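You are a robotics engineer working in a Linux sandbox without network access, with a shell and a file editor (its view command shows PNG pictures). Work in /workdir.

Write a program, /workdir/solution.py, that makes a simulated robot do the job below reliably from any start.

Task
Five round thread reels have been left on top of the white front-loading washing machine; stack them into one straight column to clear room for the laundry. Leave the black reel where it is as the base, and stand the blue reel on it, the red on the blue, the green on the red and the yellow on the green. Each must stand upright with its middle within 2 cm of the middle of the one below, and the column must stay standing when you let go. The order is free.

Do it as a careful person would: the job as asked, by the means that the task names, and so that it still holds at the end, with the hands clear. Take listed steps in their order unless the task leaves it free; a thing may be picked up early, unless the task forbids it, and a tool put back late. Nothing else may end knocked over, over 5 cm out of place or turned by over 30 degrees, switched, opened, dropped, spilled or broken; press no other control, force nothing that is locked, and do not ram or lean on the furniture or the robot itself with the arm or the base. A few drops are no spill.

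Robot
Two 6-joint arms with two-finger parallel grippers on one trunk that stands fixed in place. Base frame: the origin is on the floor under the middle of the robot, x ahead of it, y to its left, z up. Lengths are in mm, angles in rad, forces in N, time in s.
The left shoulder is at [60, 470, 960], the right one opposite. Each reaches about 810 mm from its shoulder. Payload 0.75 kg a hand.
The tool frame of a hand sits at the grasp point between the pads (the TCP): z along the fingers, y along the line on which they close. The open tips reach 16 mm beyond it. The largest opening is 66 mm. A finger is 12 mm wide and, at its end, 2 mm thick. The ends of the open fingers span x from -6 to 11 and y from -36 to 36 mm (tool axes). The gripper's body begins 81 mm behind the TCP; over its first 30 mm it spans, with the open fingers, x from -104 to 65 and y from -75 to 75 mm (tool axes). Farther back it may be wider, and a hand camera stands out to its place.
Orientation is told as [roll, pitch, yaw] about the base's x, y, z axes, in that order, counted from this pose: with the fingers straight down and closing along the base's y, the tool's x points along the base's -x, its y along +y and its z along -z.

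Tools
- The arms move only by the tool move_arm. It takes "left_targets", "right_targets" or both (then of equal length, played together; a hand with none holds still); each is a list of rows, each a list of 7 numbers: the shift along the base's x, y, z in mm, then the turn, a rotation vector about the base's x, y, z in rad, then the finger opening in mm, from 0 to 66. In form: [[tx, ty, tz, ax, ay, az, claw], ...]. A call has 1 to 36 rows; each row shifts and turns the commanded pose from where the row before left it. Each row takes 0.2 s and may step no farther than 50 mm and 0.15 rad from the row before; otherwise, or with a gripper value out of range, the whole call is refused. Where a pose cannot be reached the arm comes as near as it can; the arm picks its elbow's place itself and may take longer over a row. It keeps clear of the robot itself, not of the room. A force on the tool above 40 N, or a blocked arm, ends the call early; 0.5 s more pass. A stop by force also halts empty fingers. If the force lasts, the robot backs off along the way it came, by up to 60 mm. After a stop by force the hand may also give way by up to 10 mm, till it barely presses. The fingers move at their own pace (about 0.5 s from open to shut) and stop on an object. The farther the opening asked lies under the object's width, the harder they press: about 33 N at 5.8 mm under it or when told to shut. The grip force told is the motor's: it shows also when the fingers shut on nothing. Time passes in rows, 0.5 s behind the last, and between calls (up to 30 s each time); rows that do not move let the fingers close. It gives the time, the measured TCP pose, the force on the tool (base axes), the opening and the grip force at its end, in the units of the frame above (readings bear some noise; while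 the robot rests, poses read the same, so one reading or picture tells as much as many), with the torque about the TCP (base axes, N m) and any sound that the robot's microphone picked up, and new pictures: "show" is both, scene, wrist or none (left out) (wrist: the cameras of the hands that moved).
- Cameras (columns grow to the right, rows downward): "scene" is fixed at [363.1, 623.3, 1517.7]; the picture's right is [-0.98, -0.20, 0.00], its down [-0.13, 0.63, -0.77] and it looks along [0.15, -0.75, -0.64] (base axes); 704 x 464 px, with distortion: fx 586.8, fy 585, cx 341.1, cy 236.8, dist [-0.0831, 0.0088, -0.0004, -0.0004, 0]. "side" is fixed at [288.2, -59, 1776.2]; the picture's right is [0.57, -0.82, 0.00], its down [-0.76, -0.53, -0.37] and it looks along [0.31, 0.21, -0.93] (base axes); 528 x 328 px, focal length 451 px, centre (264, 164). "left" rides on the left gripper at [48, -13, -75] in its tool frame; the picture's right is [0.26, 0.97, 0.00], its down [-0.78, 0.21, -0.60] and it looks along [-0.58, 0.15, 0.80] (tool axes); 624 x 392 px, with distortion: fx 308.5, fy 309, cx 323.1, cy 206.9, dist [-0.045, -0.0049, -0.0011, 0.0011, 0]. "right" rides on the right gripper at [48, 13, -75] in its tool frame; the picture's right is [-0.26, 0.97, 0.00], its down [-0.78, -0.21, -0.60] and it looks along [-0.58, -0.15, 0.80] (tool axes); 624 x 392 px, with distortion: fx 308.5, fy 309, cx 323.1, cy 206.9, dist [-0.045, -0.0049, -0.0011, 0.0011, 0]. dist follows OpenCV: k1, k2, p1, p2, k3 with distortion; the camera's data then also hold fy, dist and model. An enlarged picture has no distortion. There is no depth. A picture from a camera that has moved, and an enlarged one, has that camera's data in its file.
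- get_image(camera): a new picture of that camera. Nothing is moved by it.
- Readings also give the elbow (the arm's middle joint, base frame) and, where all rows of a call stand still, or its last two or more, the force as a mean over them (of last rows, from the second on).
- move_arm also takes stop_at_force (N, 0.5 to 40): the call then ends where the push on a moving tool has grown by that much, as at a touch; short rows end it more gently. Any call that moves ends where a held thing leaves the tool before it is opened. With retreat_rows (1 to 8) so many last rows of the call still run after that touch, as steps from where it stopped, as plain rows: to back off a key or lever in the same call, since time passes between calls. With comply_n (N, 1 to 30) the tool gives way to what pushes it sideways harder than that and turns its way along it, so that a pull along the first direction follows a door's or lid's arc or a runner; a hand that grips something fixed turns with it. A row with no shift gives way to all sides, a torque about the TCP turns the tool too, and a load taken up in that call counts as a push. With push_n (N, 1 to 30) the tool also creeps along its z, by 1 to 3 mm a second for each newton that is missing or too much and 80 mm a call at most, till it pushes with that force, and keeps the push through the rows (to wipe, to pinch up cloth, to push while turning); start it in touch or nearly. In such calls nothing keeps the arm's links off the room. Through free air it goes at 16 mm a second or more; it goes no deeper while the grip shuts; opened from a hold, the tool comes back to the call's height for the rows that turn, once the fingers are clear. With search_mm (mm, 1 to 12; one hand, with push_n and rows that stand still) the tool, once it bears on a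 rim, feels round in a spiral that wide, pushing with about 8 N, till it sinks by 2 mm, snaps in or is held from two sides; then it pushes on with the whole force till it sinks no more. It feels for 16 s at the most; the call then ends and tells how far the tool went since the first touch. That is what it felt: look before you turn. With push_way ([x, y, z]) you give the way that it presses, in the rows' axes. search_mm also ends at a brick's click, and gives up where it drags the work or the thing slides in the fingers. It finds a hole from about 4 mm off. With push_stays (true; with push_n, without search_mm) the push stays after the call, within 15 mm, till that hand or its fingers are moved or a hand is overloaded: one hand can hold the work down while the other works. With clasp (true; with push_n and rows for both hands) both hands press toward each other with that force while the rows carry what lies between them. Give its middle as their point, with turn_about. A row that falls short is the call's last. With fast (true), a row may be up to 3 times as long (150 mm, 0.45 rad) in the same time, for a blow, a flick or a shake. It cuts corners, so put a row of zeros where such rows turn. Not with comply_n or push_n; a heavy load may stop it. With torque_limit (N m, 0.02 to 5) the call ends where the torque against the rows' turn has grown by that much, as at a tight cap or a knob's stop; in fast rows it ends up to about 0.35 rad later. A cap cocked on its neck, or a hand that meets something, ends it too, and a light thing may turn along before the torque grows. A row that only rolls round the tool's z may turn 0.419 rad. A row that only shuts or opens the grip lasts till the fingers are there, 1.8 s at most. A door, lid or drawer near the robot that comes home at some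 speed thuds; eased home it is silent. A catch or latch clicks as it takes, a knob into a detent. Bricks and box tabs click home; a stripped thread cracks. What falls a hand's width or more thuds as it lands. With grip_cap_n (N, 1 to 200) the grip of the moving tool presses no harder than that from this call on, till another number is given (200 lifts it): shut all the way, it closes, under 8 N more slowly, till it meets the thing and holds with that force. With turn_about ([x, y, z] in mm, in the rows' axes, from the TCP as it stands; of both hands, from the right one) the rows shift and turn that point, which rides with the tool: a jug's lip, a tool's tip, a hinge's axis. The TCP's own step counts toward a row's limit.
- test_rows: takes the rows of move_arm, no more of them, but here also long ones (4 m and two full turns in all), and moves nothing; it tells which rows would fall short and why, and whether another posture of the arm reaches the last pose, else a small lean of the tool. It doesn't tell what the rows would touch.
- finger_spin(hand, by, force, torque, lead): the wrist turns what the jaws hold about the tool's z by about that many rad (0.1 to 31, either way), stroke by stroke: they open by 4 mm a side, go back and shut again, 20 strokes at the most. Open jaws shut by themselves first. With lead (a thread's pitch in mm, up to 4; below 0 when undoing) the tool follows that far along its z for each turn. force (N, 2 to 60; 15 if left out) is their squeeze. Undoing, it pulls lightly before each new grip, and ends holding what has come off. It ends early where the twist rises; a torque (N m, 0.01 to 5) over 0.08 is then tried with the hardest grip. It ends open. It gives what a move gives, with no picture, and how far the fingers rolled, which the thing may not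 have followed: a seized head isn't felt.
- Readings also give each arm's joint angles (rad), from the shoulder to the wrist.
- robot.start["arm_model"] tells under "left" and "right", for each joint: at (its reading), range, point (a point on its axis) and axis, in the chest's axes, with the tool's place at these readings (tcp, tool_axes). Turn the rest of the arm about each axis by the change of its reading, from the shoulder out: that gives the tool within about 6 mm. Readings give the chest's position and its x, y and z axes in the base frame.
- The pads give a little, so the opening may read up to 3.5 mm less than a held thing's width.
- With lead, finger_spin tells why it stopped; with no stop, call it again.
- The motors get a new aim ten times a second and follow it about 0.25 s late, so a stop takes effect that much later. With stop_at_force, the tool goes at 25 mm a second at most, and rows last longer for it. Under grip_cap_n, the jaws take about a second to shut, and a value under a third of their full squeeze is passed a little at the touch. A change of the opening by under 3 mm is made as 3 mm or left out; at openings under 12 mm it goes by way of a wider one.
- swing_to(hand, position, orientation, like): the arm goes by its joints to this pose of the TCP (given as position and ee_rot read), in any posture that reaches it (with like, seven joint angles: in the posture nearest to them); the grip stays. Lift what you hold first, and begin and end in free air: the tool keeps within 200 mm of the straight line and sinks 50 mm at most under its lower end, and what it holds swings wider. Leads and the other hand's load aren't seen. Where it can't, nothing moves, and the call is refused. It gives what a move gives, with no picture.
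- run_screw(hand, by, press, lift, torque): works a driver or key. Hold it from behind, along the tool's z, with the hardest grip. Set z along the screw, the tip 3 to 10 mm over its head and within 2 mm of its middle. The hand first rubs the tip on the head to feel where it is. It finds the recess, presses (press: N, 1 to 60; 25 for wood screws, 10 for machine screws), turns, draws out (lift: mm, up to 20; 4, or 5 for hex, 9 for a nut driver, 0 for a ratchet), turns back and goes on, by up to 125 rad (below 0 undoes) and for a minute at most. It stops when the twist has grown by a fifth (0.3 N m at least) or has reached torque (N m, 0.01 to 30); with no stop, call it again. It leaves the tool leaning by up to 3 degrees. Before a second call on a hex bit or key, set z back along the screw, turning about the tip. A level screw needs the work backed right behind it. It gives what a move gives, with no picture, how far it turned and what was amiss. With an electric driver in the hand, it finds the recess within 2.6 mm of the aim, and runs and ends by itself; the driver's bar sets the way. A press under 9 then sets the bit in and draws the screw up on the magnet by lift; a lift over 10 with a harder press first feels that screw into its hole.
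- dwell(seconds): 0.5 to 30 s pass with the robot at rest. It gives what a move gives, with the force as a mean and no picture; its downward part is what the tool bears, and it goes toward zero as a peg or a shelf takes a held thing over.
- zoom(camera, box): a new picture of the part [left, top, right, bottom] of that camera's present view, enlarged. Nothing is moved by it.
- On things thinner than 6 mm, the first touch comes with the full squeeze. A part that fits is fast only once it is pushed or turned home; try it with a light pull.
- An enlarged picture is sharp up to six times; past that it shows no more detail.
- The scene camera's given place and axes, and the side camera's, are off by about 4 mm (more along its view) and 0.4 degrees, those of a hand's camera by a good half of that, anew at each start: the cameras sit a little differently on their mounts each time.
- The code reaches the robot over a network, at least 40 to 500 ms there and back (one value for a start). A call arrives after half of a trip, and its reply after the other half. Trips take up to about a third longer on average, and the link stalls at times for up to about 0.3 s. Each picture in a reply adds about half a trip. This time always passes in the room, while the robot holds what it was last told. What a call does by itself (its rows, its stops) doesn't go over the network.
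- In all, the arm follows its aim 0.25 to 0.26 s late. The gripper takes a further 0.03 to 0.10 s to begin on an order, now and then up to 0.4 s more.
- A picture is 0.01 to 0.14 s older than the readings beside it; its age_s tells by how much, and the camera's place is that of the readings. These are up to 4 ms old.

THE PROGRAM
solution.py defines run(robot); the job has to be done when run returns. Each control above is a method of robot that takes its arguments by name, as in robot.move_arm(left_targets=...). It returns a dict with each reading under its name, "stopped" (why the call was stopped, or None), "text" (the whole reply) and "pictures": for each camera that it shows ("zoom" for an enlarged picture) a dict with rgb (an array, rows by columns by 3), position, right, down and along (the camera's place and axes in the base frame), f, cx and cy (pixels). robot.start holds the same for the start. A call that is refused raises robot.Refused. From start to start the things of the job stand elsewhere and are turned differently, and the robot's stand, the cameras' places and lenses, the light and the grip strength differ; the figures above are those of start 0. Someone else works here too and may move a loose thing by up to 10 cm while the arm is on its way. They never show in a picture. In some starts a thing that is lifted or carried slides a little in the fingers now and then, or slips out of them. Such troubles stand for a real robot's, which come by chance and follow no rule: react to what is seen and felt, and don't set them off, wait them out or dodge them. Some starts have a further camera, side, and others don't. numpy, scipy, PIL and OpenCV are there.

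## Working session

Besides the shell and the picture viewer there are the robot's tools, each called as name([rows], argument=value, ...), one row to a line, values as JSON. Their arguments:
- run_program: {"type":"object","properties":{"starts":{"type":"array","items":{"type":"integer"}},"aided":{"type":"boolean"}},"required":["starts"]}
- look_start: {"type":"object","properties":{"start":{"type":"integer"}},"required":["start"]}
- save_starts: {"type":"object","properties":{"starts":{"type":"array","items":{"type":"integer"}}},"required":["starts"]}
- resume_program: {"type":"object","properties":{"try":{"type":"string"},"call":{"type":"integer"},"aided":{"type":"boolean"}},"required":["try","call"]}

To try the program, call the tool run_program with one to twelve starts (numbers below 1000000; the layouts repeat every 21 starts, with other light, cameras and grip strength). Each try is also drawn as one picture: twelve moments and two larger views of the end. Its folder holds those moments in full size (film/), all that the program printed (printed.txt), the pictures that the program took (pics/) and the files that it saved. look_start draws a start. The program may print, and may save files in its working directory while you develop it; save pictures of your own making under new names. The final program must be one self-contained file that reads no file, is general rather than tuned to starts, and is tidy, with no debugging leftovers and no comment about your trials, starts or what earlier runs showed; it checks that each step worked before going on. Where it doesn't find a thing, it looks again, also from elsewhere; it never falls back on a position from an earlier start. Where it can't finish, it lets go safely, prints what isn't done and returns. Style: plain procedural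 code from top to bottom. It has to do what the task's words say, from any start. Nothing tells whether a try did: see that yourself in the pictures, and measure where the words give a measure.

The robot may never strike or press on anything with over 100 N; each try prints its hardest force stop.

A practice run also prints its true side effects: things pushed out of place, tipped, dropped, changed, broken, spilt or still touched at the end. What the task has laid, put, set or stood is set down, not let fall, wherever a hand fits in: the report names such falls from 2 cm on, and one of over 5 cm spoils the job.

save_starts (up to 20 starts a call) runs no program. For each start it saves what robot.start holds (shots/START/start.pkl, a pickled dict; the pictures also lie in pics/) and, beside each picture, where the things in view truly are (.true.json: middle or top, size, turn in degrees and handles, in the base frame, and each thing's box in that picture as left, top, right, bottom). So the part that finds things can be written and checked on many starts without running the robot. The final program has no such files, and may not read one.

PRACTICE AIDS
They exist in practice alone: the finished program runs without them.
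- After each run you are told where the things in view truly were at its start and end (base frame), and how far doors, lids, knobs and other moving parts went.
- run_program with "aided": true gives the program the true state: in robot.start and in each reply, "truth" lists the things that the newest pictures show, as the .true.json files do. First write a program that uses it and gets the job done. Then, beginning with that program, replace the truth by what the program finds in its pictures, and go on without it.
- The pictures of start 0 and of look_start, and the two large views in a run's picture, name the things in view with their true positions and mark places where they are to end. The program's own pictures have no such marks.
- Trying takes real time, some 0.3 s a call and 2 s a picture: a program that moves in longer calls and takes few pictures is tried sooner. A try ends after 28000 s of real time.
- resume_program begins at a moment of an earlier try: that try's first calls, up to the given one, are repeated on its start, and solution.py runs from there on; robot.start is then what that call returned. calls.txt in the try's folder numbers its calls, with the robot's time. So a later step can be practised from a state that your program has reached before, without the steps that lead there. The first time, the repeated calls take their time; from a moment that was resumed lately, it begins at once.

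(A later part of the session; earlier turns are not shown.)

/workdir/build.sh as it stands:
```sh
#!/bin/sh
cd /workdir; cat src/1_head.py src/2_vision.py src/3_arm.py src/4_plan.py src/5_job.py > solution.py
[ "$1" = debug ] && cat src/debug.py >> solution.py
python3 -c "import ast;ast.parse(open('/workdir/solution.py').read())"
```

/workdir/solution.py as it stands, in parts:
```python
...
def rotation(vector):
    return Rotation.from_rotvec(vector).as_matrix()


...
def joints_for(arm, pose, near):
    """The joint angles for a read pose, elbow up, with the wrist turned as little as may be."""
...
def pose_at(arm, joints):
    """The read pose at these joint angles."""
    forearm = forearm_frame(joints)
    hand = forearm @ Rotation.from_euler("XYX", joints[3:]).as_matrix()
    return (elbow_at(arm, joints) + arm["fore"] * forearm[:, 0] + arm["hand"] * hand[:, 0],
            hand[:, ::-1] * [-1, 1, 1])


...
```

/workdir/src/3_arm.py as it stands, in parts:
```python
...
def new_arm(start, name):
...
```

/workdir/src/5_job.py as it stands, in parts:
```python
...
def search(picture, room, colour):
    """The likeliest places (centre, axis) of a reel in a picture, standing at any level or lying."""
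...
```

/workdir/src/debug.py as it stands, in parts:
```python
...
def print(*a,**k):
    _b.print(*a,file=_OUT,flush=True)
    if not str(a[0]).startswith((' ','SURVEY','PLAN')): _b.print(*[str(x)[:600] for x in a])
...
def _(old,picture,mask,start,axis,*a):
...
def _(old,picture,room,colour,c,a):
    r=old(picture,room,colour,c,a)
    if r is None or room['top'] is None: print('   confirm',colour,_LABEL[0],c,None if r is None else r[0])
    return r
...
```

```bash
cd /workdir && grep -v '^      move' runs/008_start14/log.txt | sed -n 6,95p | cut -c1-150 | grep -v '^   held'
```

```text
SURVEY top 853.1 {'black': [599.9, -81.3, 880.6], 'blue': [536.3, 156.0, 880.6], 'red': [526.0, -148.5, 880.6], 'green': [659.6, 147.7, 880.6], 'yello
PLAN blue left pitch 50 swing 0 RELAY [540.   15.  880.6] rate 23.8 cpu 4.8
   reg blue 45 True #10 q0.85 v1.00 dshift [-2.8  7.2 -2. ] shift [-2.8  7.2 -2. ] tilt [ 3.5 -0.8  0. ]
   reg blue 14 True #11 q0.92 v1.00 dshift [-0.8 -1.1 -0.8] shift [-3.6  6.1 -2.8] tilt [ 3.5 -0.6 -0. ]
   reg blue 12 True #12 q0.88 v1.00 dshift [ 2.8 -0.  -0.3] shift [-0.8  6.  -3.1] tilt [ 3.6 -0.2 -0. ]
   reg blue 8 True #13 q0.92 v1.00 dshift [0.3 0.2 0.1] shift [-0.5  6.2 -3. ] tilt [ 3.6  0.1 -0. ]
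   reg blue 6 True #14 q0.89 v1.00 dshift [ 0.6  0.5 -0.5] shift [ 0.1  6.7 -3.4] tilt [ 3.5  0.  -0. ]
SURVEY top 853.1 {'black': [600.6, -79.2, 880.6], 'blue': [540.1, 17.7, 880.6], 'red': [526.0, -148.5, 880.6], 'green': [659.6, 147.7, 880.6], 'yellow
PLAN blue right pitch 45 swing 0 direct [600.6 -79.2 935.6] rate 24.0 cpu 0.5
   reg blue 45 True #23 q0.93 v1.00 dshift [8.7 1.8 6.9] shift [8.7 1.8 6.9] tilt [4.5 4.  0. ]
   reg blue 14 True #24 q0.95 v1.00 dshift [-0.6 -1.4 -2.1] shift [8.1 0.4 4.8] tilt [4.6 4.  0. ]
   reg blue 12 True #25 q0.95 v1.00 dshift [-0.2  2.6 -0. ] shift [7.9 3.  4.8] tilt [ 4.2  4.3 -0. ]
   reg blue 8 True #26 q0.95 v1.00 dshift [-0.3  2.2 -0.2] shift [7.6 5.3 4.6] tilt [ 4.1  4.6 -0. ]
   reg blue 6 True #27 q0.89 v1.00 dshift [-0.8  0.6  0.5] shift [6.8 5.9 5.1] tilt [ 4.1  4.6 -0. ]
   reg black 40 True #30 q0.88 v0.68 dshift [ 2.6 -3.2  0.5] shift [9.4 2.7 5.5] tilt [ 4.6  4.1 -0. ]
   reg black 14 True #32 q0.89 v0.92 dshift [-1.6 -1.  -1.6] shift [7.8 1.7 4. ] tilt [5.  3.5 0. ]
   reg black 10 True #34 q0.43 v0.56 dshift [-5.   3.2  1.9] shift [2.8 4.8 5.9] tilt [4.8 3.3 0. ]
   reg black 7 False #36 q0.35 v0.45 dshift [0. 0. 0.] shift [2.8 4.8 5.9] tilt [4.8 3.3 0. ]
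the black reel is not where it was
SURVEY top 853.1 {'black': [599.9, -81.3, 880.6], 'red': [526.0, -148.5, 880.6], 'green': [659.6, 147.7, 880.6], 'yellow': [664.3, -113.0, 880.6]} [([
   reg black 40 True #42 q0.89 v0.77 dshift [7.1 1.  5.7] shift [7.1 1.  5.7] tilt [5.1 3.3 0. ]
   reg black 14 True #44 q0.88 v0.77 dshift [-0.7 -1.3 -1.8] shift [ 6.4 -0.3  3.9] tilt [5.2 3.2 0. ]
   reg black 10 True #46 q0.42 v0.55 dshift [-5.7  3.   3.1] shift [0.7 2.7 6.9] tilt [4.8 3.1 0. ]
   reg black 7 True #48 q0.36 v0.46 dshift [-1.2  0.5  1.5] shift [-0.6  3.2  8.4] tilt [ 4.2  2.9 -0. ]
   reg black 6 True #50 q0.38 v0.47 dshift [-1.2  1.2  0.7] shift [-1.8  4.4  9.2] tilt [ 3.6  2.6 -0. ]
   FOOT beside 2.3 gap 9.4
   reg black 5 True #52 q0.40 v0.44 dshift [ 0.1 -0.5  0.6] shift [-1.7  3.9  9.8] tilt [ 3.7  2.6 -0. ]
   FOOT beside 0.6 gap 8.1
   reg black 5 False #54 q0.33 v0.50 dshift [0. 0. 0.] shift [-1.7  3.9  9.8] tilt [ 3.7  2.6 -0. ]
the black reel is not where it was
SURVEY top 853.1 {'black': [599.9, -81.4, 880.6], 'red': [526.0, -148.5, 880.6], 'green': [659.6, 147.7, 880.6], 'yellow': [664.3, -113.0, 880.6]} [([
   reg black 40 True #60 q0.90 v0.81 dshift [ 6.4 -0.2  5.5] shift [ 6.4 -0.2  5.5] tilt [5.  3.2 0. ]
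   reg black 14 True #62 q0.88 v0.85 dshift [-0.8 -1.7 -1.4] shift [ 5.6 -1.9  4.1] tilt [5.2 3.2 0. ]
   reg black 10 False #64 q0.33 v0.56 dshift [0. 0. 0.] shift [ 5.6 -1.9  4.1] tilt [5.2 3.2 0. ]
the black reel is not where it was
SURVEY top 853.1 {'black': [599.9, -81.3, 880.6], 'red': [526.0, -148.5, 880.6], 'green': [659.6, 147.7, 880.6], 'yellow': [664.3, -113.0, 880.6]} [([
   reg black 40 True #70 q0.84 v0.71 dshift [ 7.  -0.3  5.7] shift [ 7.  -0.3  5.7] tilt [5.1 3.3 0. ]
   reg black 14 True #72 q0.86 v0.82 dshift [-1.2 -1.7 -1.5] shift [ 5.9 -2.   4.2] tilt [5.2 3.3 0. ]
   reg black 10 True #74 q0.60 v0.54 dshift [-5.2  2.9  2.5] shift [0.7 0.9 6.7] tilt [4.9 3.1 0. ]
   reg black 7 False #76 q0.30 v0.55 dshift [0. 0. 0.] shift [0.7 0.9 6.7] tilt [4.9 3.1 0. ]
the black reel is not where it was
SURVEY top 853.1 {'black': [599.9, -81.4, 880.6], 'red': [526.1, -148.5, 880.6], 'green': [659.6, 147.7, 880.6], 'yellow': [664.3, -113.0, 880.6]} [([
   reg black 40 True #82 q0.88 v0.70 dshift [ 7.5 -0.   6.3] shift [ 7.5 -0.   6.3] tilt [4.9 3.5 0. ]
   reg black 14 True #84 q0.91 v0.94 dshift [-1.1 -1.8 -2. ] shift [ 6.4 -1.8  4.3] tilt [5.1 3.4 0. ]
   reg black 10 False #86 q0.32 v0.55 dshift [0. 0. 0.] shift [ 6.4 -1.8  4.3] tilt [5.1 3.4 0. ]
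the black reel is not where it was
SURVEY top 853.1 {'black': [599.9, -81.4, 880.6], 'red': [526.1, -148.5, 880.6], 'green': [659.6, 147.7, 880.6], 'yellow': [664.3, -113.0, 880.6]} [([
   reg black 40 True #92 q0.85 v0.75 dshift [ 6.7 -0.1  5.3] shift [ 6.7 -0.1  5.3] tilt [5.2 3.1 0. ]
   reg black 14 True #94 q0.90 v1.00 dshift [-0.1 -2.2 -1. ] shift [ 6.6 -2.3  4.3] tilt [ 5.1  3.3 -0. ]
   reg black 10 True #96 q0.43 v0.55 dshift [-5.9  3.9  2.6] shift [0.8 1.6 7. ] tilt [ 4.9  3.3 -0. ]
   reg black 7 True #98 q0.39 v0.40 dshift [-1.6  0.9  1.6] shift [-0.8  2.5  8.6] tilt [ 4.7  3.2 -0. ]
   reg black 6 True #100 q0.36 v0.46 dshift [-1.7  0.1  1.2] shift [-2.5  2.6  9.8] tilt [ 4.3  3.  -0. ]
   FOOT beside 1.2 gap 9.8
   reg black 5 True #102 q0.40 v0.52 dshift [-1.  -0.7  0.4] shift [-3.5  1.9 10.2] tilt [ 4.1  2.9 -0. ]
   FOOT beside 2.8 gap 6.1
   reg black 5 True #104 q0.42 v0.45 dshift [ 2.1 -3.1  0.4] shift [-1.4 -1.2 10.6] tilt [ 4.3  3.1 -0. ]
   FOOT beside 4.5 gap 7.1
```

```bash
cd /workdir && sed -n '160,200p;245,262p' /tmp/log1.txt | cut -c1-200; echo; sed -n '338,372p' /tmp/log20.txt | cut -c1-200; ls runs/008_start14/pics | grep right.png | head -20 | tr '\n' ' '
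```

```text
   held #89 q0.52 v1.00 [ 2.4 -0.2 -0.6] pitch 31.4 roll 1.2 open 29.4
   reg red 5 True #90 q0.83 v0.38 dshift [-0.2  0.7  0. ] shift [-1.7 11.7 11.6] tilt [-6.2 -1.8 -0.1]
   FOOT beside 1.7 gap 1.9
      move l 1 by [ 0.   0.  -2.4] err [ 0.3 -0.1  2.2] [-0.1 -0.3 -0.1] lead [ -8.   8. -27.  34.  21. -30.] band [ 7. 46. 10.  5.] q [ 0.6  0.1  0.7 -0. ] F 15 t 286.2
   held #91 q0.54 v1.00 [ 2.6 -0.9 -1.4] pitch 37.5 roll -0.9 open 29.4
   reg red 5 True #92 q0.76 v0.39 dshift [ 0.2 -0.  -0.5] shift [-1.5 11.6 11.1] tilt [-6.2 -1.7 -0.1]
   FOOT beside 4.1 gap 0.8
      move l 1 by [0. 0. 8.] err [-1.2  1.3 -3. ] [0.5 0.7 0.2] lead [ -8.   8. -29.  28.   9. -23.] band [ 7. 46. 12.  5.] q [ 0.6  0.1  0.7 -0.1] F 18 t 289.3
      move l 1 by [ 0.5 -0.1  0.5] err [-0.9  1.1  2. ] [-0.2 -0.1  0.2] lead [ -8.  -5. -47.  24.  18. -17.] band [ 7. 46. 12.  5.] q [ 0.4  0.1  0.9 -0. ] F 5 t 294.8
      move l 1 by [ 0.9 -1.1 -2. ] err [-0.2 -0.9 -0.9] [ 0.   0.1 -0.1] lead [ -8.  -0. -41.  25.  14. -17.] band [ 7. 46. 12.  5.] q [ 0.4  0.1  0.9 -0. ] F 7 t 296.8
      move l 1 by [0.2 0.9 0.9] err [-0.6 -0.6 -2.5] [ 0.2  0.4 -0.1] lead [ -7.   8. -31.  25.   3. -17.] band [ 7. 46. 12.  5.] q [ 0.4  0.1  0.9 -0. ] F 23 t 298.7
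      move l 1 by [0.6 0.6 2.5] err [ 0.5 -1.3 -1.8] [-0.1 -0.1 -0.1] lead [ -7.  11. -33.  25.  11. -16.] band [ 7. 46. 12.  5.] q [ 0.4  0.1  0.9 -0. ] F 28 t 300.7
   held #93 q0.59 v1.00 [ 2.2 -0.2 -0.7] pitch 32.9 roll 0.7 open 29.4
   reg red 5 True #94 q0.81 v0.32 dshift [ 0.8 -0.5  1.3] shift [-0.7 11.1 12.5] tilt [-6.  -1.7 -0.1]
   FOOT beside 1.0 gap 6.1
!!! call 162 t 302.8 stopped in row 4 (left hand): the force on the tool passed its limit at 40 N (the readings are from after the stop); the commanded pose is now the measured one ['stops so far: 1, 
the left arm was stopped: stopped in row 4 (left hand): the force on the tool passed its limit at 40 N (the readings are from after the stop); the commanded pose is now the measured one
      move l 1 by [-11.2   8.3  55. ] err [-0.5 -0.4 10.6] [-0.4 -1.3  1.1] lead [  1.  -2. -33.  -2.  20.   5.] band [ 7. 46. 12.  5.] q [ 0.2  0.1  1.1 -0. ] F 11 t 305.9
!!! call 164 t 307.4 None ['left hand out of reach, approached as far as the arm can: row 3 (row 3: the arm is stretched; short by 7.0 mm and 0.017 rad)', 'stops so far: 1, the hardest at 40 N']
      move l 1 by [-300.1  126.    13.1] err [162.3 -51.7  -8.9] [ -1.  -30.5 -18.4] lead [-40.  70.  70. -80.  60. -80.] band [ 7. 46. 20.  5.] q [ 0.8  0.3  1.4 -0.4] F 12 t 314.9
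SURVEY top 854.5 {'black': [612.2, 63.5, 882.0], 'blue': [611.3, 62.1, 937.0], 'red': [611.5, 60.5, 992.0], 'yellow': [670.2, -31.5, 882.0]} [([486.0, -120.0, 870.0], 18.0)]
!!! call 171 t 324.0 None ['left hand out of reach, approached as far as the arm can: row 10 (row 10: the arm is stretched; short by 9.0 mm and 0.035 rad)', 'stops so far: 1, the hardest at 40 N']
      move l 1 by [ 65.6 -20.1 -39.8] err [139.  -40.1  89.3] [ -4.1 -29.8 -12.6] lead [-40.  70.  70.  80.  36. -80.] band [ 7. 46. 20.  5.] q [ 0.2 -0.3  0.7  0.6] F 4 t 324.0
   held #99 q0.50 v1.00 [ 7.1 -1.6  2.2] pitch 34.1 roll -0.0 open 29.4
   reg red 40 False #100 q0.00 v0.00 dshift [0. 0. 0.] shift [-0.7 11.1 12.5] tilt [-6.  -1.7 -0.1]
the red reel is not where it was
!!! call 173 t 325.5 None ['left hand out of reach, approached as far as the arm can: row 1 (row 1: the arm is stretched; short by 40.0 mm and 0.122 rad)', 'stops so far: 1, the hardest at 40 N']
      move l 1 by [-11.7   7.7  55. ] err [ 13.1  -8.6 -59.7] [ 0.1  0.1 -0. ] lead [-39.  70.  70.  80.  60. -80.] band [ 7. 46. 20. 10.] q [ 0.2 -0.3  0.7  0.6] F 11 t 325.5
!!! call 174 t 326.7 None ['left hand out of reach, approached as far as the arm can: row 2 (row 2: the arm is stretched; short by 32.0 mm and 0.017 rad)', 'stops so far: 1, the hardest at 40 N']
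!!! call 175 t 329.1 stopped in row 9 (left hand): the force on the tool passed its limit at 40 N (the readings are from after the stop); the commanded pose is now the measured one ['stops so far: 2, 
the left arm was stopped: stopped in row 9 (left hand): the force on the tool passed its limit at 40 N (the readings are from after the stop); the commanded pose is now the measured one
      move l 1 by [-11.6   7.8  55. ] err [-17.1  -6.9  -8. ] [2.6 3.6 0.7] lead [-7. 37. 28. 10. -1. -7.] band [ 7. 46. 20. 10.] q [ 0.2 -0.1  0.8  0.5] F 11 t 331.6
      move l 1 by [-344.2  121.6   -3.3] err [-1.9  5.   6.2] [ 2.2 -1.1  0.1] lead [ 10.  37.  48. -32. -39.   0.] band [ 7. 46. 20. 10.] q [ 1.   0.   1.9 -0.9] F 21 t 346.0
SURVEY top 854.5 {'black': [612.2, 63.6, 882.0], 'blue': [611.3, 62.1, 937.0], 'red': [611.5, 60.5, 992.0], 'yellow': [670.2, -31.5, 882.0]} [([486.0, -120.0, 870.0], 18.0)]
      move l 1 by [230.3 -64.7 -36.7] err [-3.4  3.9  2.6] [ 0.4 -0.4  0.6] lead [ -3.  18.   9. -18.   0.  17.] band [ 7. 46. 20. 10.] q [ 1.2  0.   0.6 -0. ] F 8 t 355.9
   held #105 q0.51 v1.00 [ 4.3 -0.4 -0.5] pitch 32.7 roll 0.9 open 29.4
   reg red 40 True #106 q0.92 v0.54 dshift [ 2.8 17.9 15.7] shift [ 2.8 17.9 15.7] tilt [-3.3  2.1  0. ]
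      move l 1 by [  0.3 -23.2 -22.2] err [-1.6 -1.6  1.9] [-0.1 -0.3 -0.4] lead [ -1.  15.   8. -14.   2.   9.] band [ 6. 46. 20. 10.] q [ 1.2  0.2  0.6 -0.1] F 10 t 359.0
   held #107 q0.48 v1.00 [ 4.2 -1.1 -1.4] pitch 39.9 roll -1.4 open 29.4
   reg red 14 True #108 q0.66 v0.67 dshift [-2.9 -4.4  5.4] shift [-0.1 13.5 21.2] tilt [-2.6  1.6 -0. ]
      move l 1 by [ 58.  -32.6 -19.6] err [-1.1  0.  -0.5] [-0.1 -0.3 -0. ] lead [ -0.   8.  -8. -18.  16.  12.] band [ 6. 46. 20. 10.] q [ 0.8  0.1  0.7 -0. ] F 8 t 370.8
      move r 1 by [ 0.   0.  -2.5] err [ 0.3  0.  -1. ] [-0.3  0.  -0. ] lead [ 12.   5. -42.  32. -47.  -7.] band [ 5. 53. 18.  6.] q [ 1.1  1.6 -0.4 -1.4] F 12 t 502.1
      move r 1 by [ 0.   0.  -2.5] err [0.9 0.  1.2] [ 0.7 -0.2 -0.4] lead [ 12.   5. -42.  51. -47. -37.] band [ 5. 53. 18.  6.] q [ 1.1  1.6 -0.4 -1.4] F 12 t 503.4
      move r 1 by [ 0.   0.  -2.5] err [0.1 0.4 1.1] [-0.1 -0.2  0. ] lead [ 12.   5. -42.  54. -47. -37.] band [ 5. 53. 18.  6.] q [ 1.1  1.6 -0.4 -1.4] F 10 t 504.7
      move r 1 by [ 0.   0.  -2.5] err [0.5 0.3 3. ] [ 0.1 -0.4  0. ] lead [ 12.   2. -42.  63. -47. -42.] band [ 5. 53. 18.  6.] q [ 1.1  1.6 -0.4 -1.3] F 5 t 506.0
      move r 1 by [ 0.   0.  -2.5] err [-0.2  0.1  2.2] [ 0.1 -0.  -0. ] lead [ 12.  -3. -42.  57. -47. -36.] band [ 5. 53. 18.  6.] q [ 1.1  1.6 -0.4 -1.3] F 6 t 507.4
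      move r 1 by [-10.3  -9.5  55. ] err [-0.8  2.4  8.2] [ 0.3 -0.4 -0. ] lead [  8.  -1. -33.  38. -41. -20.] band [ 5. 48. 18.  6.] q [ 1.2  1.7 -0.4 -1.5] F 18 t 514.3
!!! call 250 t 519.9 None ["right hand out of reach, approached as far as the arm can: row 20 (row 20: the arm can't take that pose from this posture; short by 16.0 mm and 0.07 rad)", 'stops so far: 2
!!! call 251 t 520.9 None ["right hand out of reach, approached as far as the arm can: row 1 (row 1: the arm can't take that pose from this posture; short by 19.0 mm and 0.105 rad)", 'stops so far: 2,
      move r 2 by [-274.5  -68.8  125.9] err [ 97.8  73.8 -83.8] [ 42.  -45.6  22.8] lead [ 40. -70. -70. -80.  60.  80.] band [ 5. 56. 18.  6.] q [ 1.7  0.4 -0.   0.1] F 7 t 520.9
   confirm yellow #135 q0.16 v1.00 [ 501.  -102.   870.5] None
SURVEY top 854.5 {'black': [612.3, 63.7, 882.0], 'blue': [611.2, 62.3, 937.0], 'red': [611.5, 61.2, 992.0], 'green': [613.0, 60.1, 1047.0], 'yellow': [570.0, 0.0, 882.0]} [([486.0, -120.0, 870.0], 18.
PLAN yellow right pitch 20 swing 40 RELAY [555. 150. 882.] rate 23.2 cpu 2.4
!!! call 258 t 532.7 stopped in row 9 (right hand): the arm was blocked; the commanded pose is now the measured one ['the right forearm leant on something, up to 61 N', 'stops so far: 3, the hardest a
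the right arm was stopped: stopped in row 9 (right hand): the arm was blocked; the commanded pose is now the measured one
!!! call 259 t 535.0 None ['the right forearm leant on something, up to 9 N', 'stops so far: 3, the hardest at 40 N']
      move r 1 by [ -8.7 -11.   55. ] err [-0.3  0.1 17.6] [ 3.3 -1.  -1.1] lead [ -2.  -7. -24.  -9. -14.  -3.] band [10. 51. 20. 10.] q [ 1.4 -0.4 -1.2  0.5] F 16 t 535.0
      move r 1 by [-180.  -122.1   53.3] err [ 2.4  5.5 10.1] [ 0.2 -1.7 -0. ] lead [-14.   9.  34.  15. -37. -11.] band [10. 51. 20. 10.] q [ 0.9 -0.   1.7  1.1] F 6 t 542.3
   confirm yellow #140 q0.19 v1.00 [ 501.  -102.   870.5] None

SURVEY top 854.7 {'black': [642.5, -33.0, 882.2], 'blue': [644.8, -31.1, 937.2], 'red': [643.2, -32.6, 992.2], 'green': [578.7, 44.8, 882.2], 'yellow': [689.8, -83.7, 882.2]} [([528.0, -147.0, 870.0],
PLAN green right pitch 20 swing -10 direct [ 643.2  -32.6 1047.2] rate 22.3 cpu 0.3
!!! call 423 t 1050.5 stopped in row 2 (right hand): the force on the tool passed its limit at 40 N (the readings are from after the stop); the commanded pose is now the measured one ['right hand out 
the right arm was stopped: stopped in row 2 (right hand): the force on the tool passed its limit at 40 N (the readings are from after the stop); the commanded pose is now the measured one
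      move r 1 by [ -6.3 -12.5  55. ] err [ 37.9 -20.5   4. ] [-2.1  0.8 -7.6] lead [  7.  17.   3.  12. -10. -24.] band [ 5. 28. 20.  5.] q [ 1.2 -0.8 -1.1  1.3] F 19 t 1055.2
!!! call 425 t 1059.3 None ["right hand out of reach, approached as far as the arm can: row 14 (row 14: the arm can't take that pose from this posture; short by 4.0 mm and 0.052 rad)", 'stops so far: 
      move r 1 by [-115.1 -169.8  107.5] err [199.3 169.1 -82.1] [ 54.  -48.7  11.3] lead [ 40.  70. -70.  80.  60. -80.] band [ 5. 28. 20.  5.] q [ 1.  -0.7 -0.   1.5] F 7 t 1059.3
SURVEY top 854.7 {'black': [642.5, -33.1, 882.2], 'blue': [644.8, -31.1, 937.2], 'red': [643.2, -32.6, 992.2], 'green': [578.7, 44.8, 882.2], 'yellow': [689.9, -83.7, 882.2]} [([528.0, -147.0, 870.0],
PLAN green right pitch 20 swing -10 direct [ 643.2  -32.6 1047.2] rate 22.3 cpu 0.3
!!! call 432 t 1068.4 None ['right hand out of reach, approached as far as the arm can: row 4 (row 4: joint 2 at its end (1 is at the shoulder); short by 25.0 mm and 0.122 rad)', 'stops so far: 1, the
      move r 1 by [  13.7 -112.1   -3.9] err [ 52.9 172.5   3.6] [ 65.  -11.1   7.1] lead [ -9.  70.  70.  80.  60. -80.] band [ 5. 28. 20.  5.] q [ 0.3 -0.4 -0.3  1.1] F 27 t 1068.4
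   reg green 45 False #164 q0.00 v0.00 dshift [0. 0. 0.] shift [0. 0. 0.] tilt [0. 0. 0.]
the green reel is not where it was
!!! call 434 t 1070.1 None ['right hand out of reach, approached as far as the arm can: row 1 (row 1: joint 2 at its end (1 is at the shoulder); short by 21.0 mm and 0.14 rad)', 'stops so far: 1, the 
      move r 1 by [ -8.6 -11.1  55. ] err [  9.1  11.1 -53.7] [ 0.2 -0.1  0.1] lead [ -9.  70.  70.  80.  57. -80.] band [ 5. 28. 20.  5.] q [ 0.3 -0.4 -0.3  1.1] F 25 t 1070.1
!!! call 435 t 1071.8 None ['right hand out of reach, approached as far as the arm can: row 1 (row 1: joint 2 at its end (1 is at the shoulder); short by 38.0 mm and 0.017 rad)', 'stops so far: 1, the
      move r 2 by [-266.4 -229.5   81.1] err [ -0.6  28.2 -44.1] [1.6 3.9 5.1] lead [-9. 70. 61.  8. 60.  2.] band [ 5. 28. 20.  5.] q [0.8 0.1 1.7 1. ] F 9 t 1085.0
SURVEY top 854.7 {'black': [642.5, -33.0, 882.2], 'blue': [644.8, -31.1, 937.2], 'red': [643.2, -32.6, 992.2], 'green': [578.7, 44.8, 882.2], 'yellow': [689.8, -83.7, 882.2]} [([531.0, -153.0, 870.0],
PLAN green right pitch 20 swing -10 direct [ 643.2  -32.6 1047.2] rate 22.3 cpu 0.3
      move r 1 by [213.6  28.8 -41.9] err [  0.6  28.4 -54.5] [0.3 5.  3.5] lead [ -9.  70.  70. -62.  60.  32.] band [ 5. 28. 20.  5.] q [ 0.9 -0.1  0.7  0.3] F 6 t 1095.2
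   reg green 45 True #170 q0.91 v1.00 dshift [ 1.7 -3.7  6.1] shift [ 1.7 -3.7  6.1] tilt [4.  2.3 0. ]
      move r 1 by [ -2.3 -24.7  48.5] err [ 18.2  15.6 -56.3] [-2.4  1.1 -0.1] lead [ -5.  70.  70. -47.  60.  27.] band [ 5. 28. 20.  5.] q [ 0.9 -0.4  0.8  0.4] F 20 t 1100.4
      move r 1 by [-18.2 -15.6  56.3] err [ 14.3  17.2 -59.2] [-2.3  1.5  0.1] lead [ -6.  70.  70. -35.  60.  16.] band [ 5. 28. 20.  5.] q [ 0.9 -0.4  0.7  0.4] F 20 t 1105.7
      move r 1 by [-14.3 -17.2  59.2] err [ 13.4  19.5 -57.2] [-1.8  2.1  0.8] lead [ -4.  70.  70. -54.  60.  33.] band [ 5. 28. 20.  5.] q [ 0.9 -0.3  0.8  0.4] F 19 t 1110.8
      move r 1 by [-13.4 -19.5  57.2] err [ 15.5  17.9 -52.9] [-1.7  1.2  0.1] lead [ -4.  70.  70. -46.  60.  27.] band [ 5. 28. 20.  5.] q [ 0.9 -0.4  0.7  0.4] F 17 t 1116.0
   reg green 14 True #171 q0.93 v1.00 dshift [ 1.1  1.1 -1.1] shift [ 2.9 -2.6  5. ] tilt [4.3 2.1 0. ]
!!! call 453 t 1128.0 None ["right hand out of reach, approached as far as the arm can: row 8 (row 8: the arm can't take that pose from this posture; short by 4.0 mm and 0.017 rad)", 'stops so far: 1,
      move r 1 by [ 17.4   4.7 -19.8] err [-14.6  77.4 -33.3] [ 2.3  7.2 17.1] lead [  1.  70.  70.  80. -60. -80.] band [ 5. 28. 20.  5.] q [ 0.9 -1.2 -0.   1.2] F 6 t 1128.0
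!!! call 454 t 1129.0 None ["right hand out of reach, approached as far as the arm can: row 1 (row 1: the arm can't take that pose from this posture; short by 27.0 mm and 0.105 rad)", 'stops so far: 1
!!! call 455 t 1131.2 None ["right hand out of reach, approached as far as the arm can: row 6 (row 6: the arm can't take that pose from this posture; short by 6.0 mm and 0.017 rad)", 'stops so far: 1,
      move r 1 by [ 14.6 -77.4  33.3] err [-10.9  76.1 -30.8] [ 1.9  6.8 15.9] lead [  4.  70.  70. -80.  60.  80.] band [ 5. 28. 20. 10.] q [ 0.9 -0.9 -0.   0.9] F 4 t 1131.2
!!! call 456 t 1133.7 None ['right hand out of reach, approached as far as the arm can: row 2 (row 2: joint 2 at its end (1 is at the shoulder); short by 4.0 mm and 0.017 rad)', 'stops so far: 1, the 
      move r 1 by [ 10.9 -76.1  30.8] err [  6.7  80.8 -39. ] [ 0.8  6.5 13.3] lead [  9.  70.  70.  80. -60. -80.] band [ 5. 28. 20. 10.] q [ 0.8 -0.7  0.1  0.7] F 22 t 1145.5
!!! call 459 t 1147.6 None ['right hand out of reach, approached as far as the arm can: row 2 (row 2: joint 2 at its end (1 is at the shoulder); short by 36.0 mm and 0.087 rad)', 'stops so far: 1, the
!!! call 460 t 1153.4 stopped in row 25 (right hand): the force on the tool passed its limit at 40 N (the readings are from after the stop); the commanded pose is now the measured one ['stops so far: 
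000_right.png 064_right.png 067_right.png 071_right.png 074_right.png 077_right.png 083_right.png 085_right.png 088_right.png 091_right.png 094_right.png 105_right.png 107_right.png 110_right.png 113_right.png 116_right.png 122_right.png 124_right.png 134_right.png 138_right.png 
```

View /workdir/runs/008_start14/fits0.jpg

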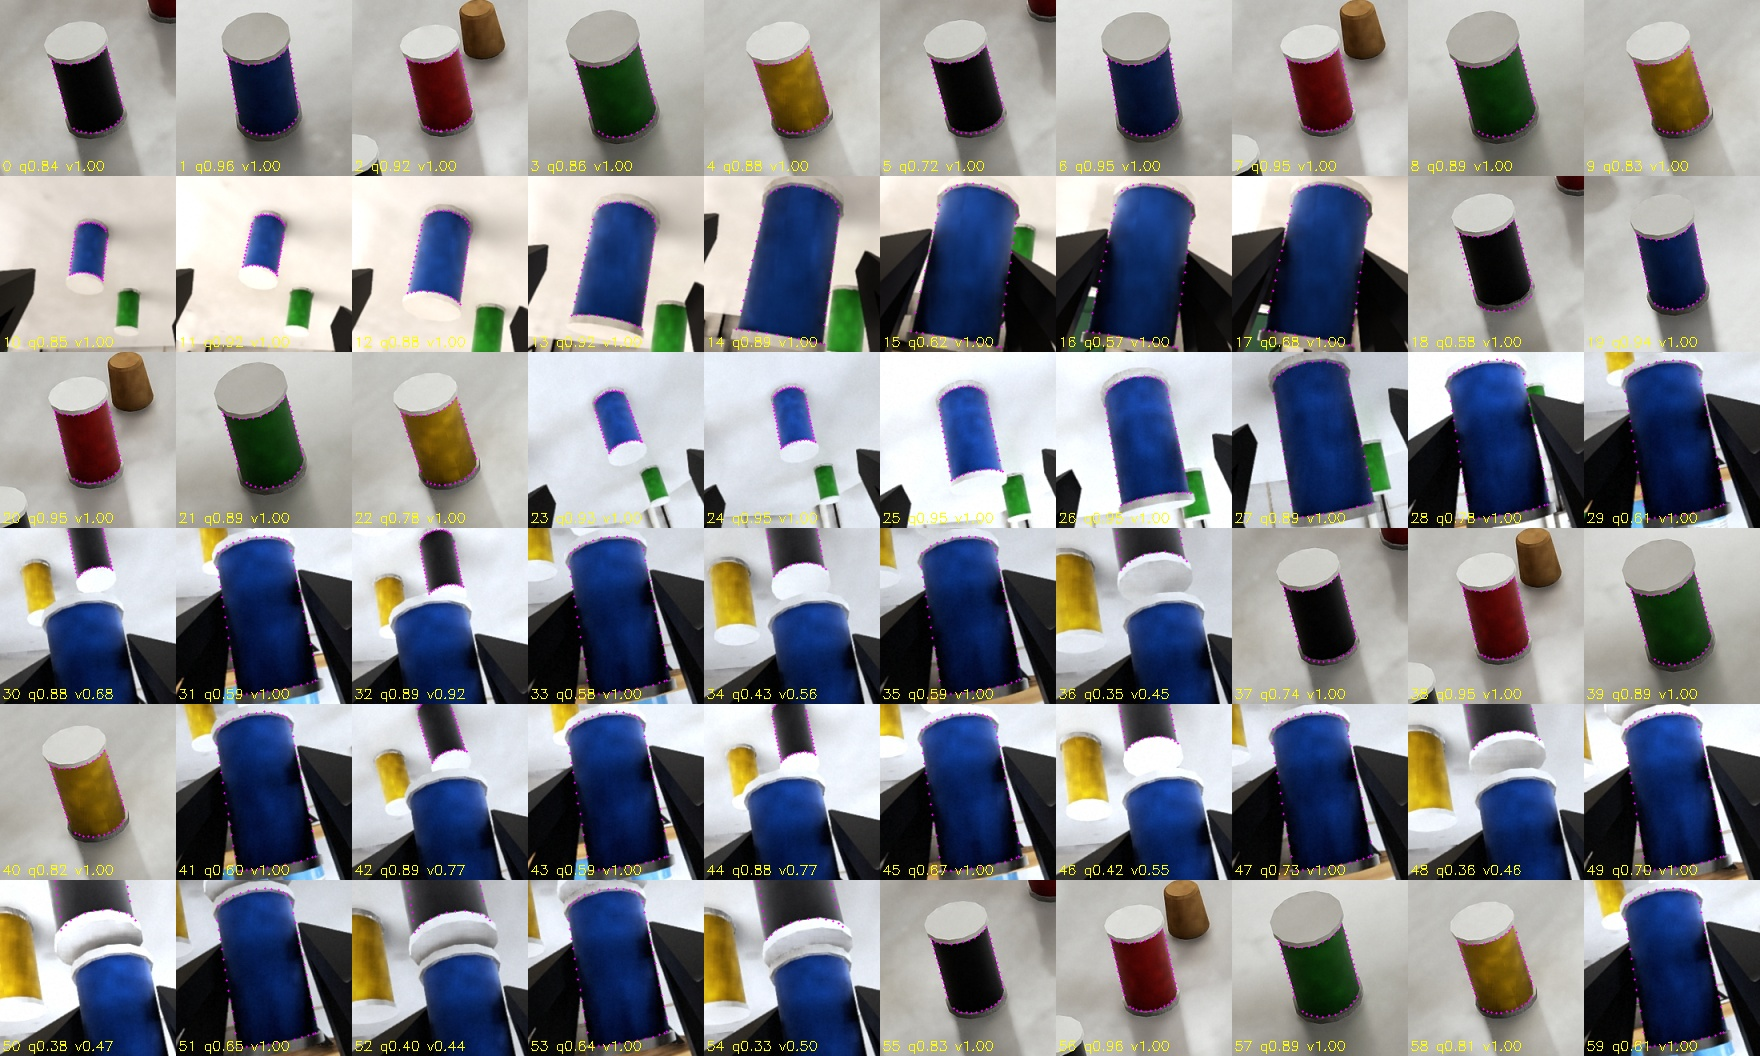

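```bash
cd /workdir
./build.sh; cat > /tmp/ds.py <<'E'
import re,glob,json,pickle,sys,os,numpy as np,cv2
sys.path.insert(0,'/workdir'); import solution as S
from scipy.spatial.transform import Rotation as Ro
def nums(s): return np.array([float(x) for x in re.findall(r'-?\d+\.?\d*',s)])
def build(run,start):
    st=pickle.load(open(f'/workdir/shots/{start}/start.pkl','rb')); mount={}
    for n in ('left','right'):
        a=S.new_arm(st,n); p,R=a['read']; c=st['pictures'][n]
        mount[n]=(R.T@(c['position']-p),R.T@np.column_stack([c['right'],c['down'],c['along']]))
    files=sorted(f for f in glob.glob(run+'/pics/*.png') if re.search(r'_(left|right)\.png',f) and '/000_' not in f)
    groups=[]; prev=None; reels={}; colour=None
    for l in open(run+'/log.txt'):
        if l.startswith('SURVEY'): reels=eval(l[l.index('{'):l.index('}')+1])
        if l.startswith('PLAN'): colour=l.split()[1]
        if l.startswith('   held'):
            groups.append({'held':(colour,nums(l[l.index('['):])[:5]),'qh':float(re.search(r'q(\d\.\d+)',l)[1])}); prev='held'; continue
        if l.startswith('   reg'):
            w=l.split(); v=nums(l[l.index('dshift'):])
            g={'reg':(w[1],int(w[2]),np.array(reels[w[1]][:3]),v[3:6]-v[:3],v[6:9]),'qr':float(w[5][1:])}
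            if prev=='held': groups[-1].update(g)
            else: groups.append(g)
        prev=None
    print(run,len(files),len(groups))
    files=files[len(files)-len(groups):]
    for f,g in zip(files,groups):
        j=json.load(open(f[:-4]+'.json')); n=f[:-4].split('_')[-1]
        pic={k:np.array(j[k]) if isinstance(j[k],list) else j[k] for k in j}
        pic['rgb']=cv2.imread(f)[:,:,::-1].copy()
        R=np.column_stack([pic['right'],pic['down'],pic['along']])@mount[n][1].T; R=Ro.from_matrix(R).as_matrix()
        g.update(file=f,pic=pic,read=(pic['position']-R@mount[n][0],R),name=n,start=start)
    return groups
if __name__=='__main__':
    D=[]
    for s in (0,1,14,20): D+=build(f'/workdir/runs/008_start{s}',s)
    pickle.dump(D,open('/tmp/ds.pkl','wb'))
    print(D[0]['pic'].keys())
    for i,g in enumerate(D):
        if g.get('qr',1)<0.45 or g.get('qh',1)<0.5: print(i,g['start'],g['file'][-13:],g.get('qh'),g.get('qr'),end=' | ')
E
python3 /tmp/ds.py
```

```text
/workdir/runs/008_start0 61 61
/workdir/runs/008_start1 87 87
/workdir/runs/008_start14 131 131
/workdir/runs/008_start20 98 98
dict_keys(['position', 'right', 'down', 'along', 'f', 'cx', 'cy', 'fy', 'dist', 'model', 'age_s', 'rgb'])
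30 0 /143_left.png 0.46 None | 31 0 /145_left.png 0.41 0.93 | 33 0 /150_left.png 0.48 0.91 | 34 0 /152_left.png 0.46 0.88 | 35 0 /154_left.png 0.49 0.8 | 98 1 /165_left.png 0.49 0.82 | 107 1 /202_left.png 0.5 0.0 | 109 1 /218_left.png 0.48 0.66 | 111 1 /224_left.png 0.47 0.78 | 142 1 /393_left.png 0.61 0.35 | 164 14 091_right.png 0.58 0.43 | 165 14 094_right.png 0.59 0.35 | 168 14 110_right.png 0.67 0.42 | 169 14 113_right.png 0.73 0.36 | 170 14 116_right.png 0.7 0.38 | 171 14 122_right.png 0.65 0.4 | 172 14 124_right.png 0.64 0.33 | 175 14 141_right.png 0.6 0.33 | 179 14 158_right.png 0.66 0.3 | 182 14 175_right.png 0.71 0.32 | 185 14 191_right.png 0.73 0.43 | 186 14 193_right.png 0.67 0.39 | 187 14 197_right.png 0.67 0.36 | 188 14 200_right.png 0.67 0.4 | 189 14 204_right.png 0.72 0.42 | 190 14 209_right.png 0.61 0.43 | 192 14 215_right.png 0.71 0.42 | 194 14 221_right.png 0.56 0.39 | 196 14 226_right.png 0.72 0.39 | 197 14 228_right.png 0.72 0.29 | 201 14 245_right.png 0.79 0.42 | 203 14 249_right.png 0.69 0.42 | 204 14 254_right.png 0.7 0.39 | 210 14 270_right.png 0.71 0.4 | 214 14 280_right.png 0.71 0.44 | 257 14 445_right.png 0.41 0.88 | 260 14 451_right.png 0.44 0.81 | 298 20 103_right.png 0.57 0.38 | 307 20 140_right.png 0.35 None | 329 20 /247_left.png 0.46 None | 335 20 285_right.png 0.47 None | 336 20 287_right.png 0.38 0.51 | 337 20 290_right.png 0.5 0.33 | 342 20 335_right.png None 0.14 | 347 20 392_right.png None 0.42 | 350 20 425_right.png None 0.41 | 351 20 432_right.png None 0.0 | 352 20 444_right.png None 0.16 | 353 20 455_right.png None 0.0 | 354 20 475_right.png None 0.0 | 364 20 537_right.png 0.56 0.25 | 365 20 546_right.png 0.54 0.44 | 366 20 548_right.png 0.49 0.1 | 367 20 557_right.png 0.46 0.57 | 368 20 559_right.png 0.5 0.16 | 369 20 568_right.png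 0.48 0.59 | 370 20 570_right.png 0.43 0.41 | 372 20 576_right.png 0.67 0.0 | 373 20 585_right.png 0.56 0.44 | 374 20 588_right.png 0.51 0.03 | 
```

```bash
cd /workdir && python3 - <<'E'
import pickle,cv2,numpy as np
D=pickle.load(open('/tmp/ds.pkl','rb'))
T=[]
for i in (31,98,142,170,257,298,307,337,367):
    im=D[i]['pic']['rgb'][:,110:560,::-1].copy(); cv2.putText(im,str(i),(5,25),0,0.8,(255,0,255),2); T.append(im)
cv2.imwrite('view/hard.png',np.vstack([np.hstack(T[i:i+3]) for i in (0,3,6)]))
E
```

```text
(no output)
```

View /workdir/view/hard.png

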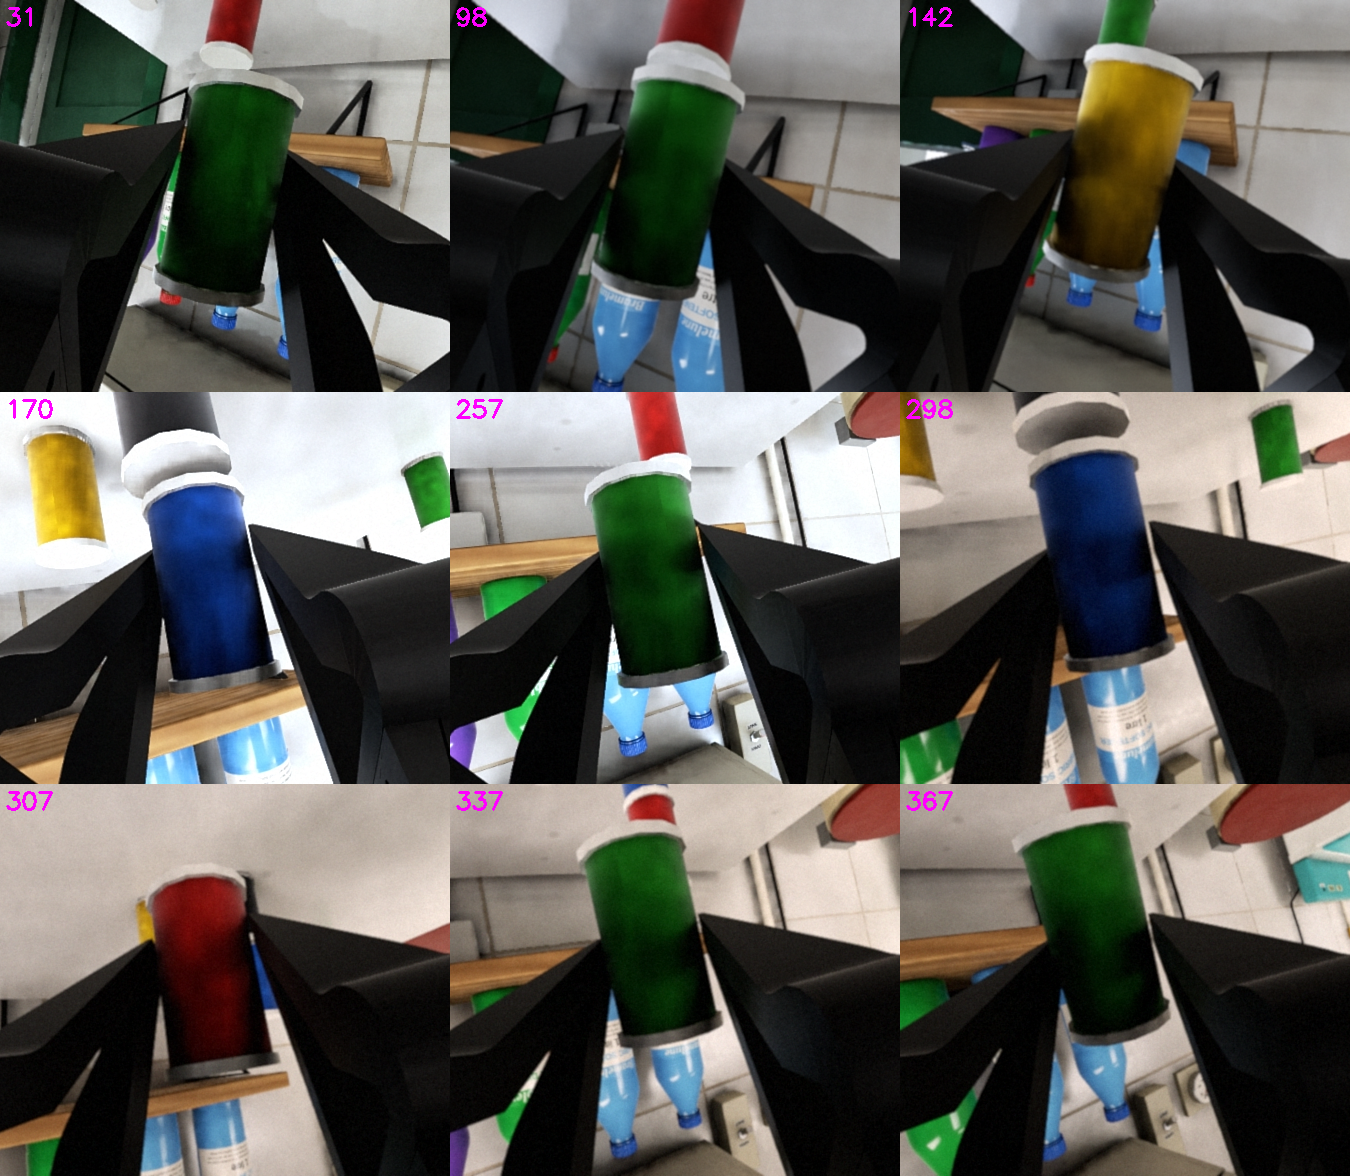

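```bash
cd /workdir
cat > /tmp/l2.py <<'E'
import sys,pickle,re,numpy as np
sys.path.insert(0,'/workdir')
import solution as S
from scipy.optimize import least_squares
from scipy.spatial.transform import Rotation as Ro
np.set_printoptions(suppress=True,precision=1,linewidth=220)
def nums(s): return np.array([float(x) for x in re.findall(r'-?\d+\.?\d*',s)])
for s,tmax in ((0,1e9),(1,300),(14,1e9),(20,1000)):
  st=pickle.load(open(f'/workdir/shots/{s}/start.pkl','rb'))
  L=np.load(f'/workdir/runs/008_start{s}/log.npy')
  for n in ('left','right'):
    arm=S.new_arm(st,n); q0=arm['joints'].copy(); Q=[];LD=[]
    for l in open(f'/workdir/runs/008_start{s}/log.txt'):
        if not l.startswith('      move '+n[0]): continue
        t=float(l.split()[-1])
        if t>tmax: continue
        r=L[np.argmin(abs(L[:,1]-t))]; 
        if abs(r[13])<0.25: continue
        Q.append(r[9:15]); LD.append(nums(l[l.index('lead'):l.index('band')])*1e-3)
    if len(Q)<15: continue
    Q=np.array(Q);LD=np.array(LD)
    def pred(d,Dl,dl):
        out=[]
        for q in Q:
            p,R=S.pose_at(arm,q-dl); out.append(S.joints_for(arm,(p-d,R@Dl.T),q)-q)
        return np.array(out)
    def mA(x):
        p0,R0=S.pose_at(arm,q0); p1,R1=S.pose_at(arm,q0-x[:6]*1e-3)
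        return pred(p1-p0,R0.T@R1,x[:6]*1e-3)+np.r_[0,x[6:8],0,x[8],0]*1e-3
    def mB(x): return pred(x[:3],S.rotation(x[3:6]*1e-3),np.zeros(6))
    def mC(x): return pred(x[:3],S.rotation(x[3:6]*1e-3),np.zeros(6))+x[6:12]*1e-3
    print(s,n,len(Q),'const',np.median(abs(LD-np.median(LD,0)),0)*1.48e3)
    for name,m,k in (('A',mA,9),('B',mB,6),('C',mC,12)):
        r=least_squares(lambda x:np.r_[((m(x)-LD)*1e3).ravel()/4,x/60],np.zeros(k),loss='soft_l1')
        print('   ',name,'res',np.median(abs(m(r.x)-LD),0)*1.48e3,'x',r.x)
E
python3 /tmp/l2.py
```

```text
0 left 79 const [ 1.5  5.9  8.9 16.3  8.9 14.8]
    A res [1.4 5.  6.2 5.8 4.8 8.4] x [ 0.8 -8.9 11.  -0.4 -1.1 -0.  18.4  2.9 -0.8]
    B res [ 2.2 22.3 13.8  7.   7.9  7.8] x [ 1.4 -0.7 -1.1 13.  -2.4 -1.8]
    C res [1.5 5.1 6.3 5.9 4.9 8.4] x [  0.7  -0.6   6.9  13.6 -13.1   0.5  -0.1  27.   -8.8   0.2   0.3  -0.1]
0 right 20 const [0.  5.2 9.6 3.7 5.9 4.4]
    A res [3.2 3.  3.2 3.5 4.1 5.6] x [  3.3 -21.6  -3.1   0.6   1.2  -0.    5.8  -7.4  -1.8]
    B res [ 1.8  5.5 10.9  5.1  6.3  5.9] x [ -1.4  -3.9  -6.1 -17.5  12.5   0. ]
    C res [1.3 3.  2.9 4.  5.  4.4] x [  2.7  -3.5   7.6 -13.8 -12.8   0.5  -3.9  19.5 -14.4  -3.7  -3.1  -0.5]
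1 left 71 const [ 3.   4.4 10.4 11.8 11.8 17.8]
    A res [1.3 4.5 6.4 7.2 4.6 7.6] x [  1.3 -12.7   7.8  -1.3   0.5   0.2  12.8  -3.3  -1.8]
    B res [ 2.5 18.3 13.9  8.4  8.8  8.8] x [ 0.1  2.2 -4.  13.1  2.5  2.3]
    C res [1.4 4.9 5.2 6.8 5.1 9.7] x [  1.1   2.9   5.7   9.3 -12.3   2.6   2.1  22.9 -11.7   8.1  -1.9  -2.6]
14 left 39 const [ 1.5  3.   5.9 13.3  4.4 16.3]
    A res [2.1 3.5 3.3 7.  4.  5.9] x [  0.4 -16.2 -11.7  -0.8  18.   -0.2   2.3 -12.7   1.6]
    B res [1.5 7.7 7.6 8.5 5.5 7.7] x [ -2.    1.7  -8.5 -15.6  12.7  -3.6]
    C res [1.4 3.1 3.9 6.3 4.2 5.1] x [ -0.1  -1.    3.8 -15.4 -18.9  -1.   -1.4  19.6  -2.9  -1.  -16.5   1. ]
14 right 189 const [ 3.   7.4 10.4 23.7  8.9 22.2]
    A res [2.7 5.5 6.6 8.5 5.1 7.8] x [ -6.1 -10.2  21.    0.7  -7.6   0.   16.3  12.1  -5.5]
    B res [ 2.8 15.1 15.5  8.8  8.2  7.9] x [  1.5  -1.4   0.5 -15.4   1.   -5.4]
    C res [2.5 5.  7.2 8.2 5.4 7.5] x [  1.9  -1.4   9.5 -14.  -12.1  -1.6  -0.1  21.9 -12.8  -0.6   1.1   1.6]
20 left 38 const [ 1.5  5.9  6.7 16.3 11.1 20. ]
    A res [ 2.2  4.8  4.   8.5  3.8 10.2] x [ -0.7 -14.9  -3.5  -1.8   6.4   0.    9.   -6.1  -0.7]
    B res [ 1.4 10.6 10.7  9.  10.4  9.1] x [-0.5  1.7 -6.  13.2  3.3 -1.8]
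    C res [1.3 5.  3.9 8.1 3.8 8.5] x [  0.6   2.6   4.4  10.6 -12.6  -0.3   2.4  23.7  -2.1   2.   -7.2   0.3]
20 right 111 const [ 1.5  7.4 20.7 20.7 17.8 26.6]
    A res [1.8 5.1 7.4 8.2 6.2 9.8] x [-0.9 -6.  24.4  1.9 -9.  -0.  17.8  6.8 -9.1]
    B res [ 2.  12.5 34.1 10.6 12.2  9.8] x [  0.4   0.5  -0.9 -18.3   0.3  -0.6]
    C res [ 1.8  5.3  8.   8.7  5.9 10.6] x [ -2.    3.1  10.7 -22.3 -12.8   0.1   6.   26.  -16.5   1.6  -0.   -1.1]
```

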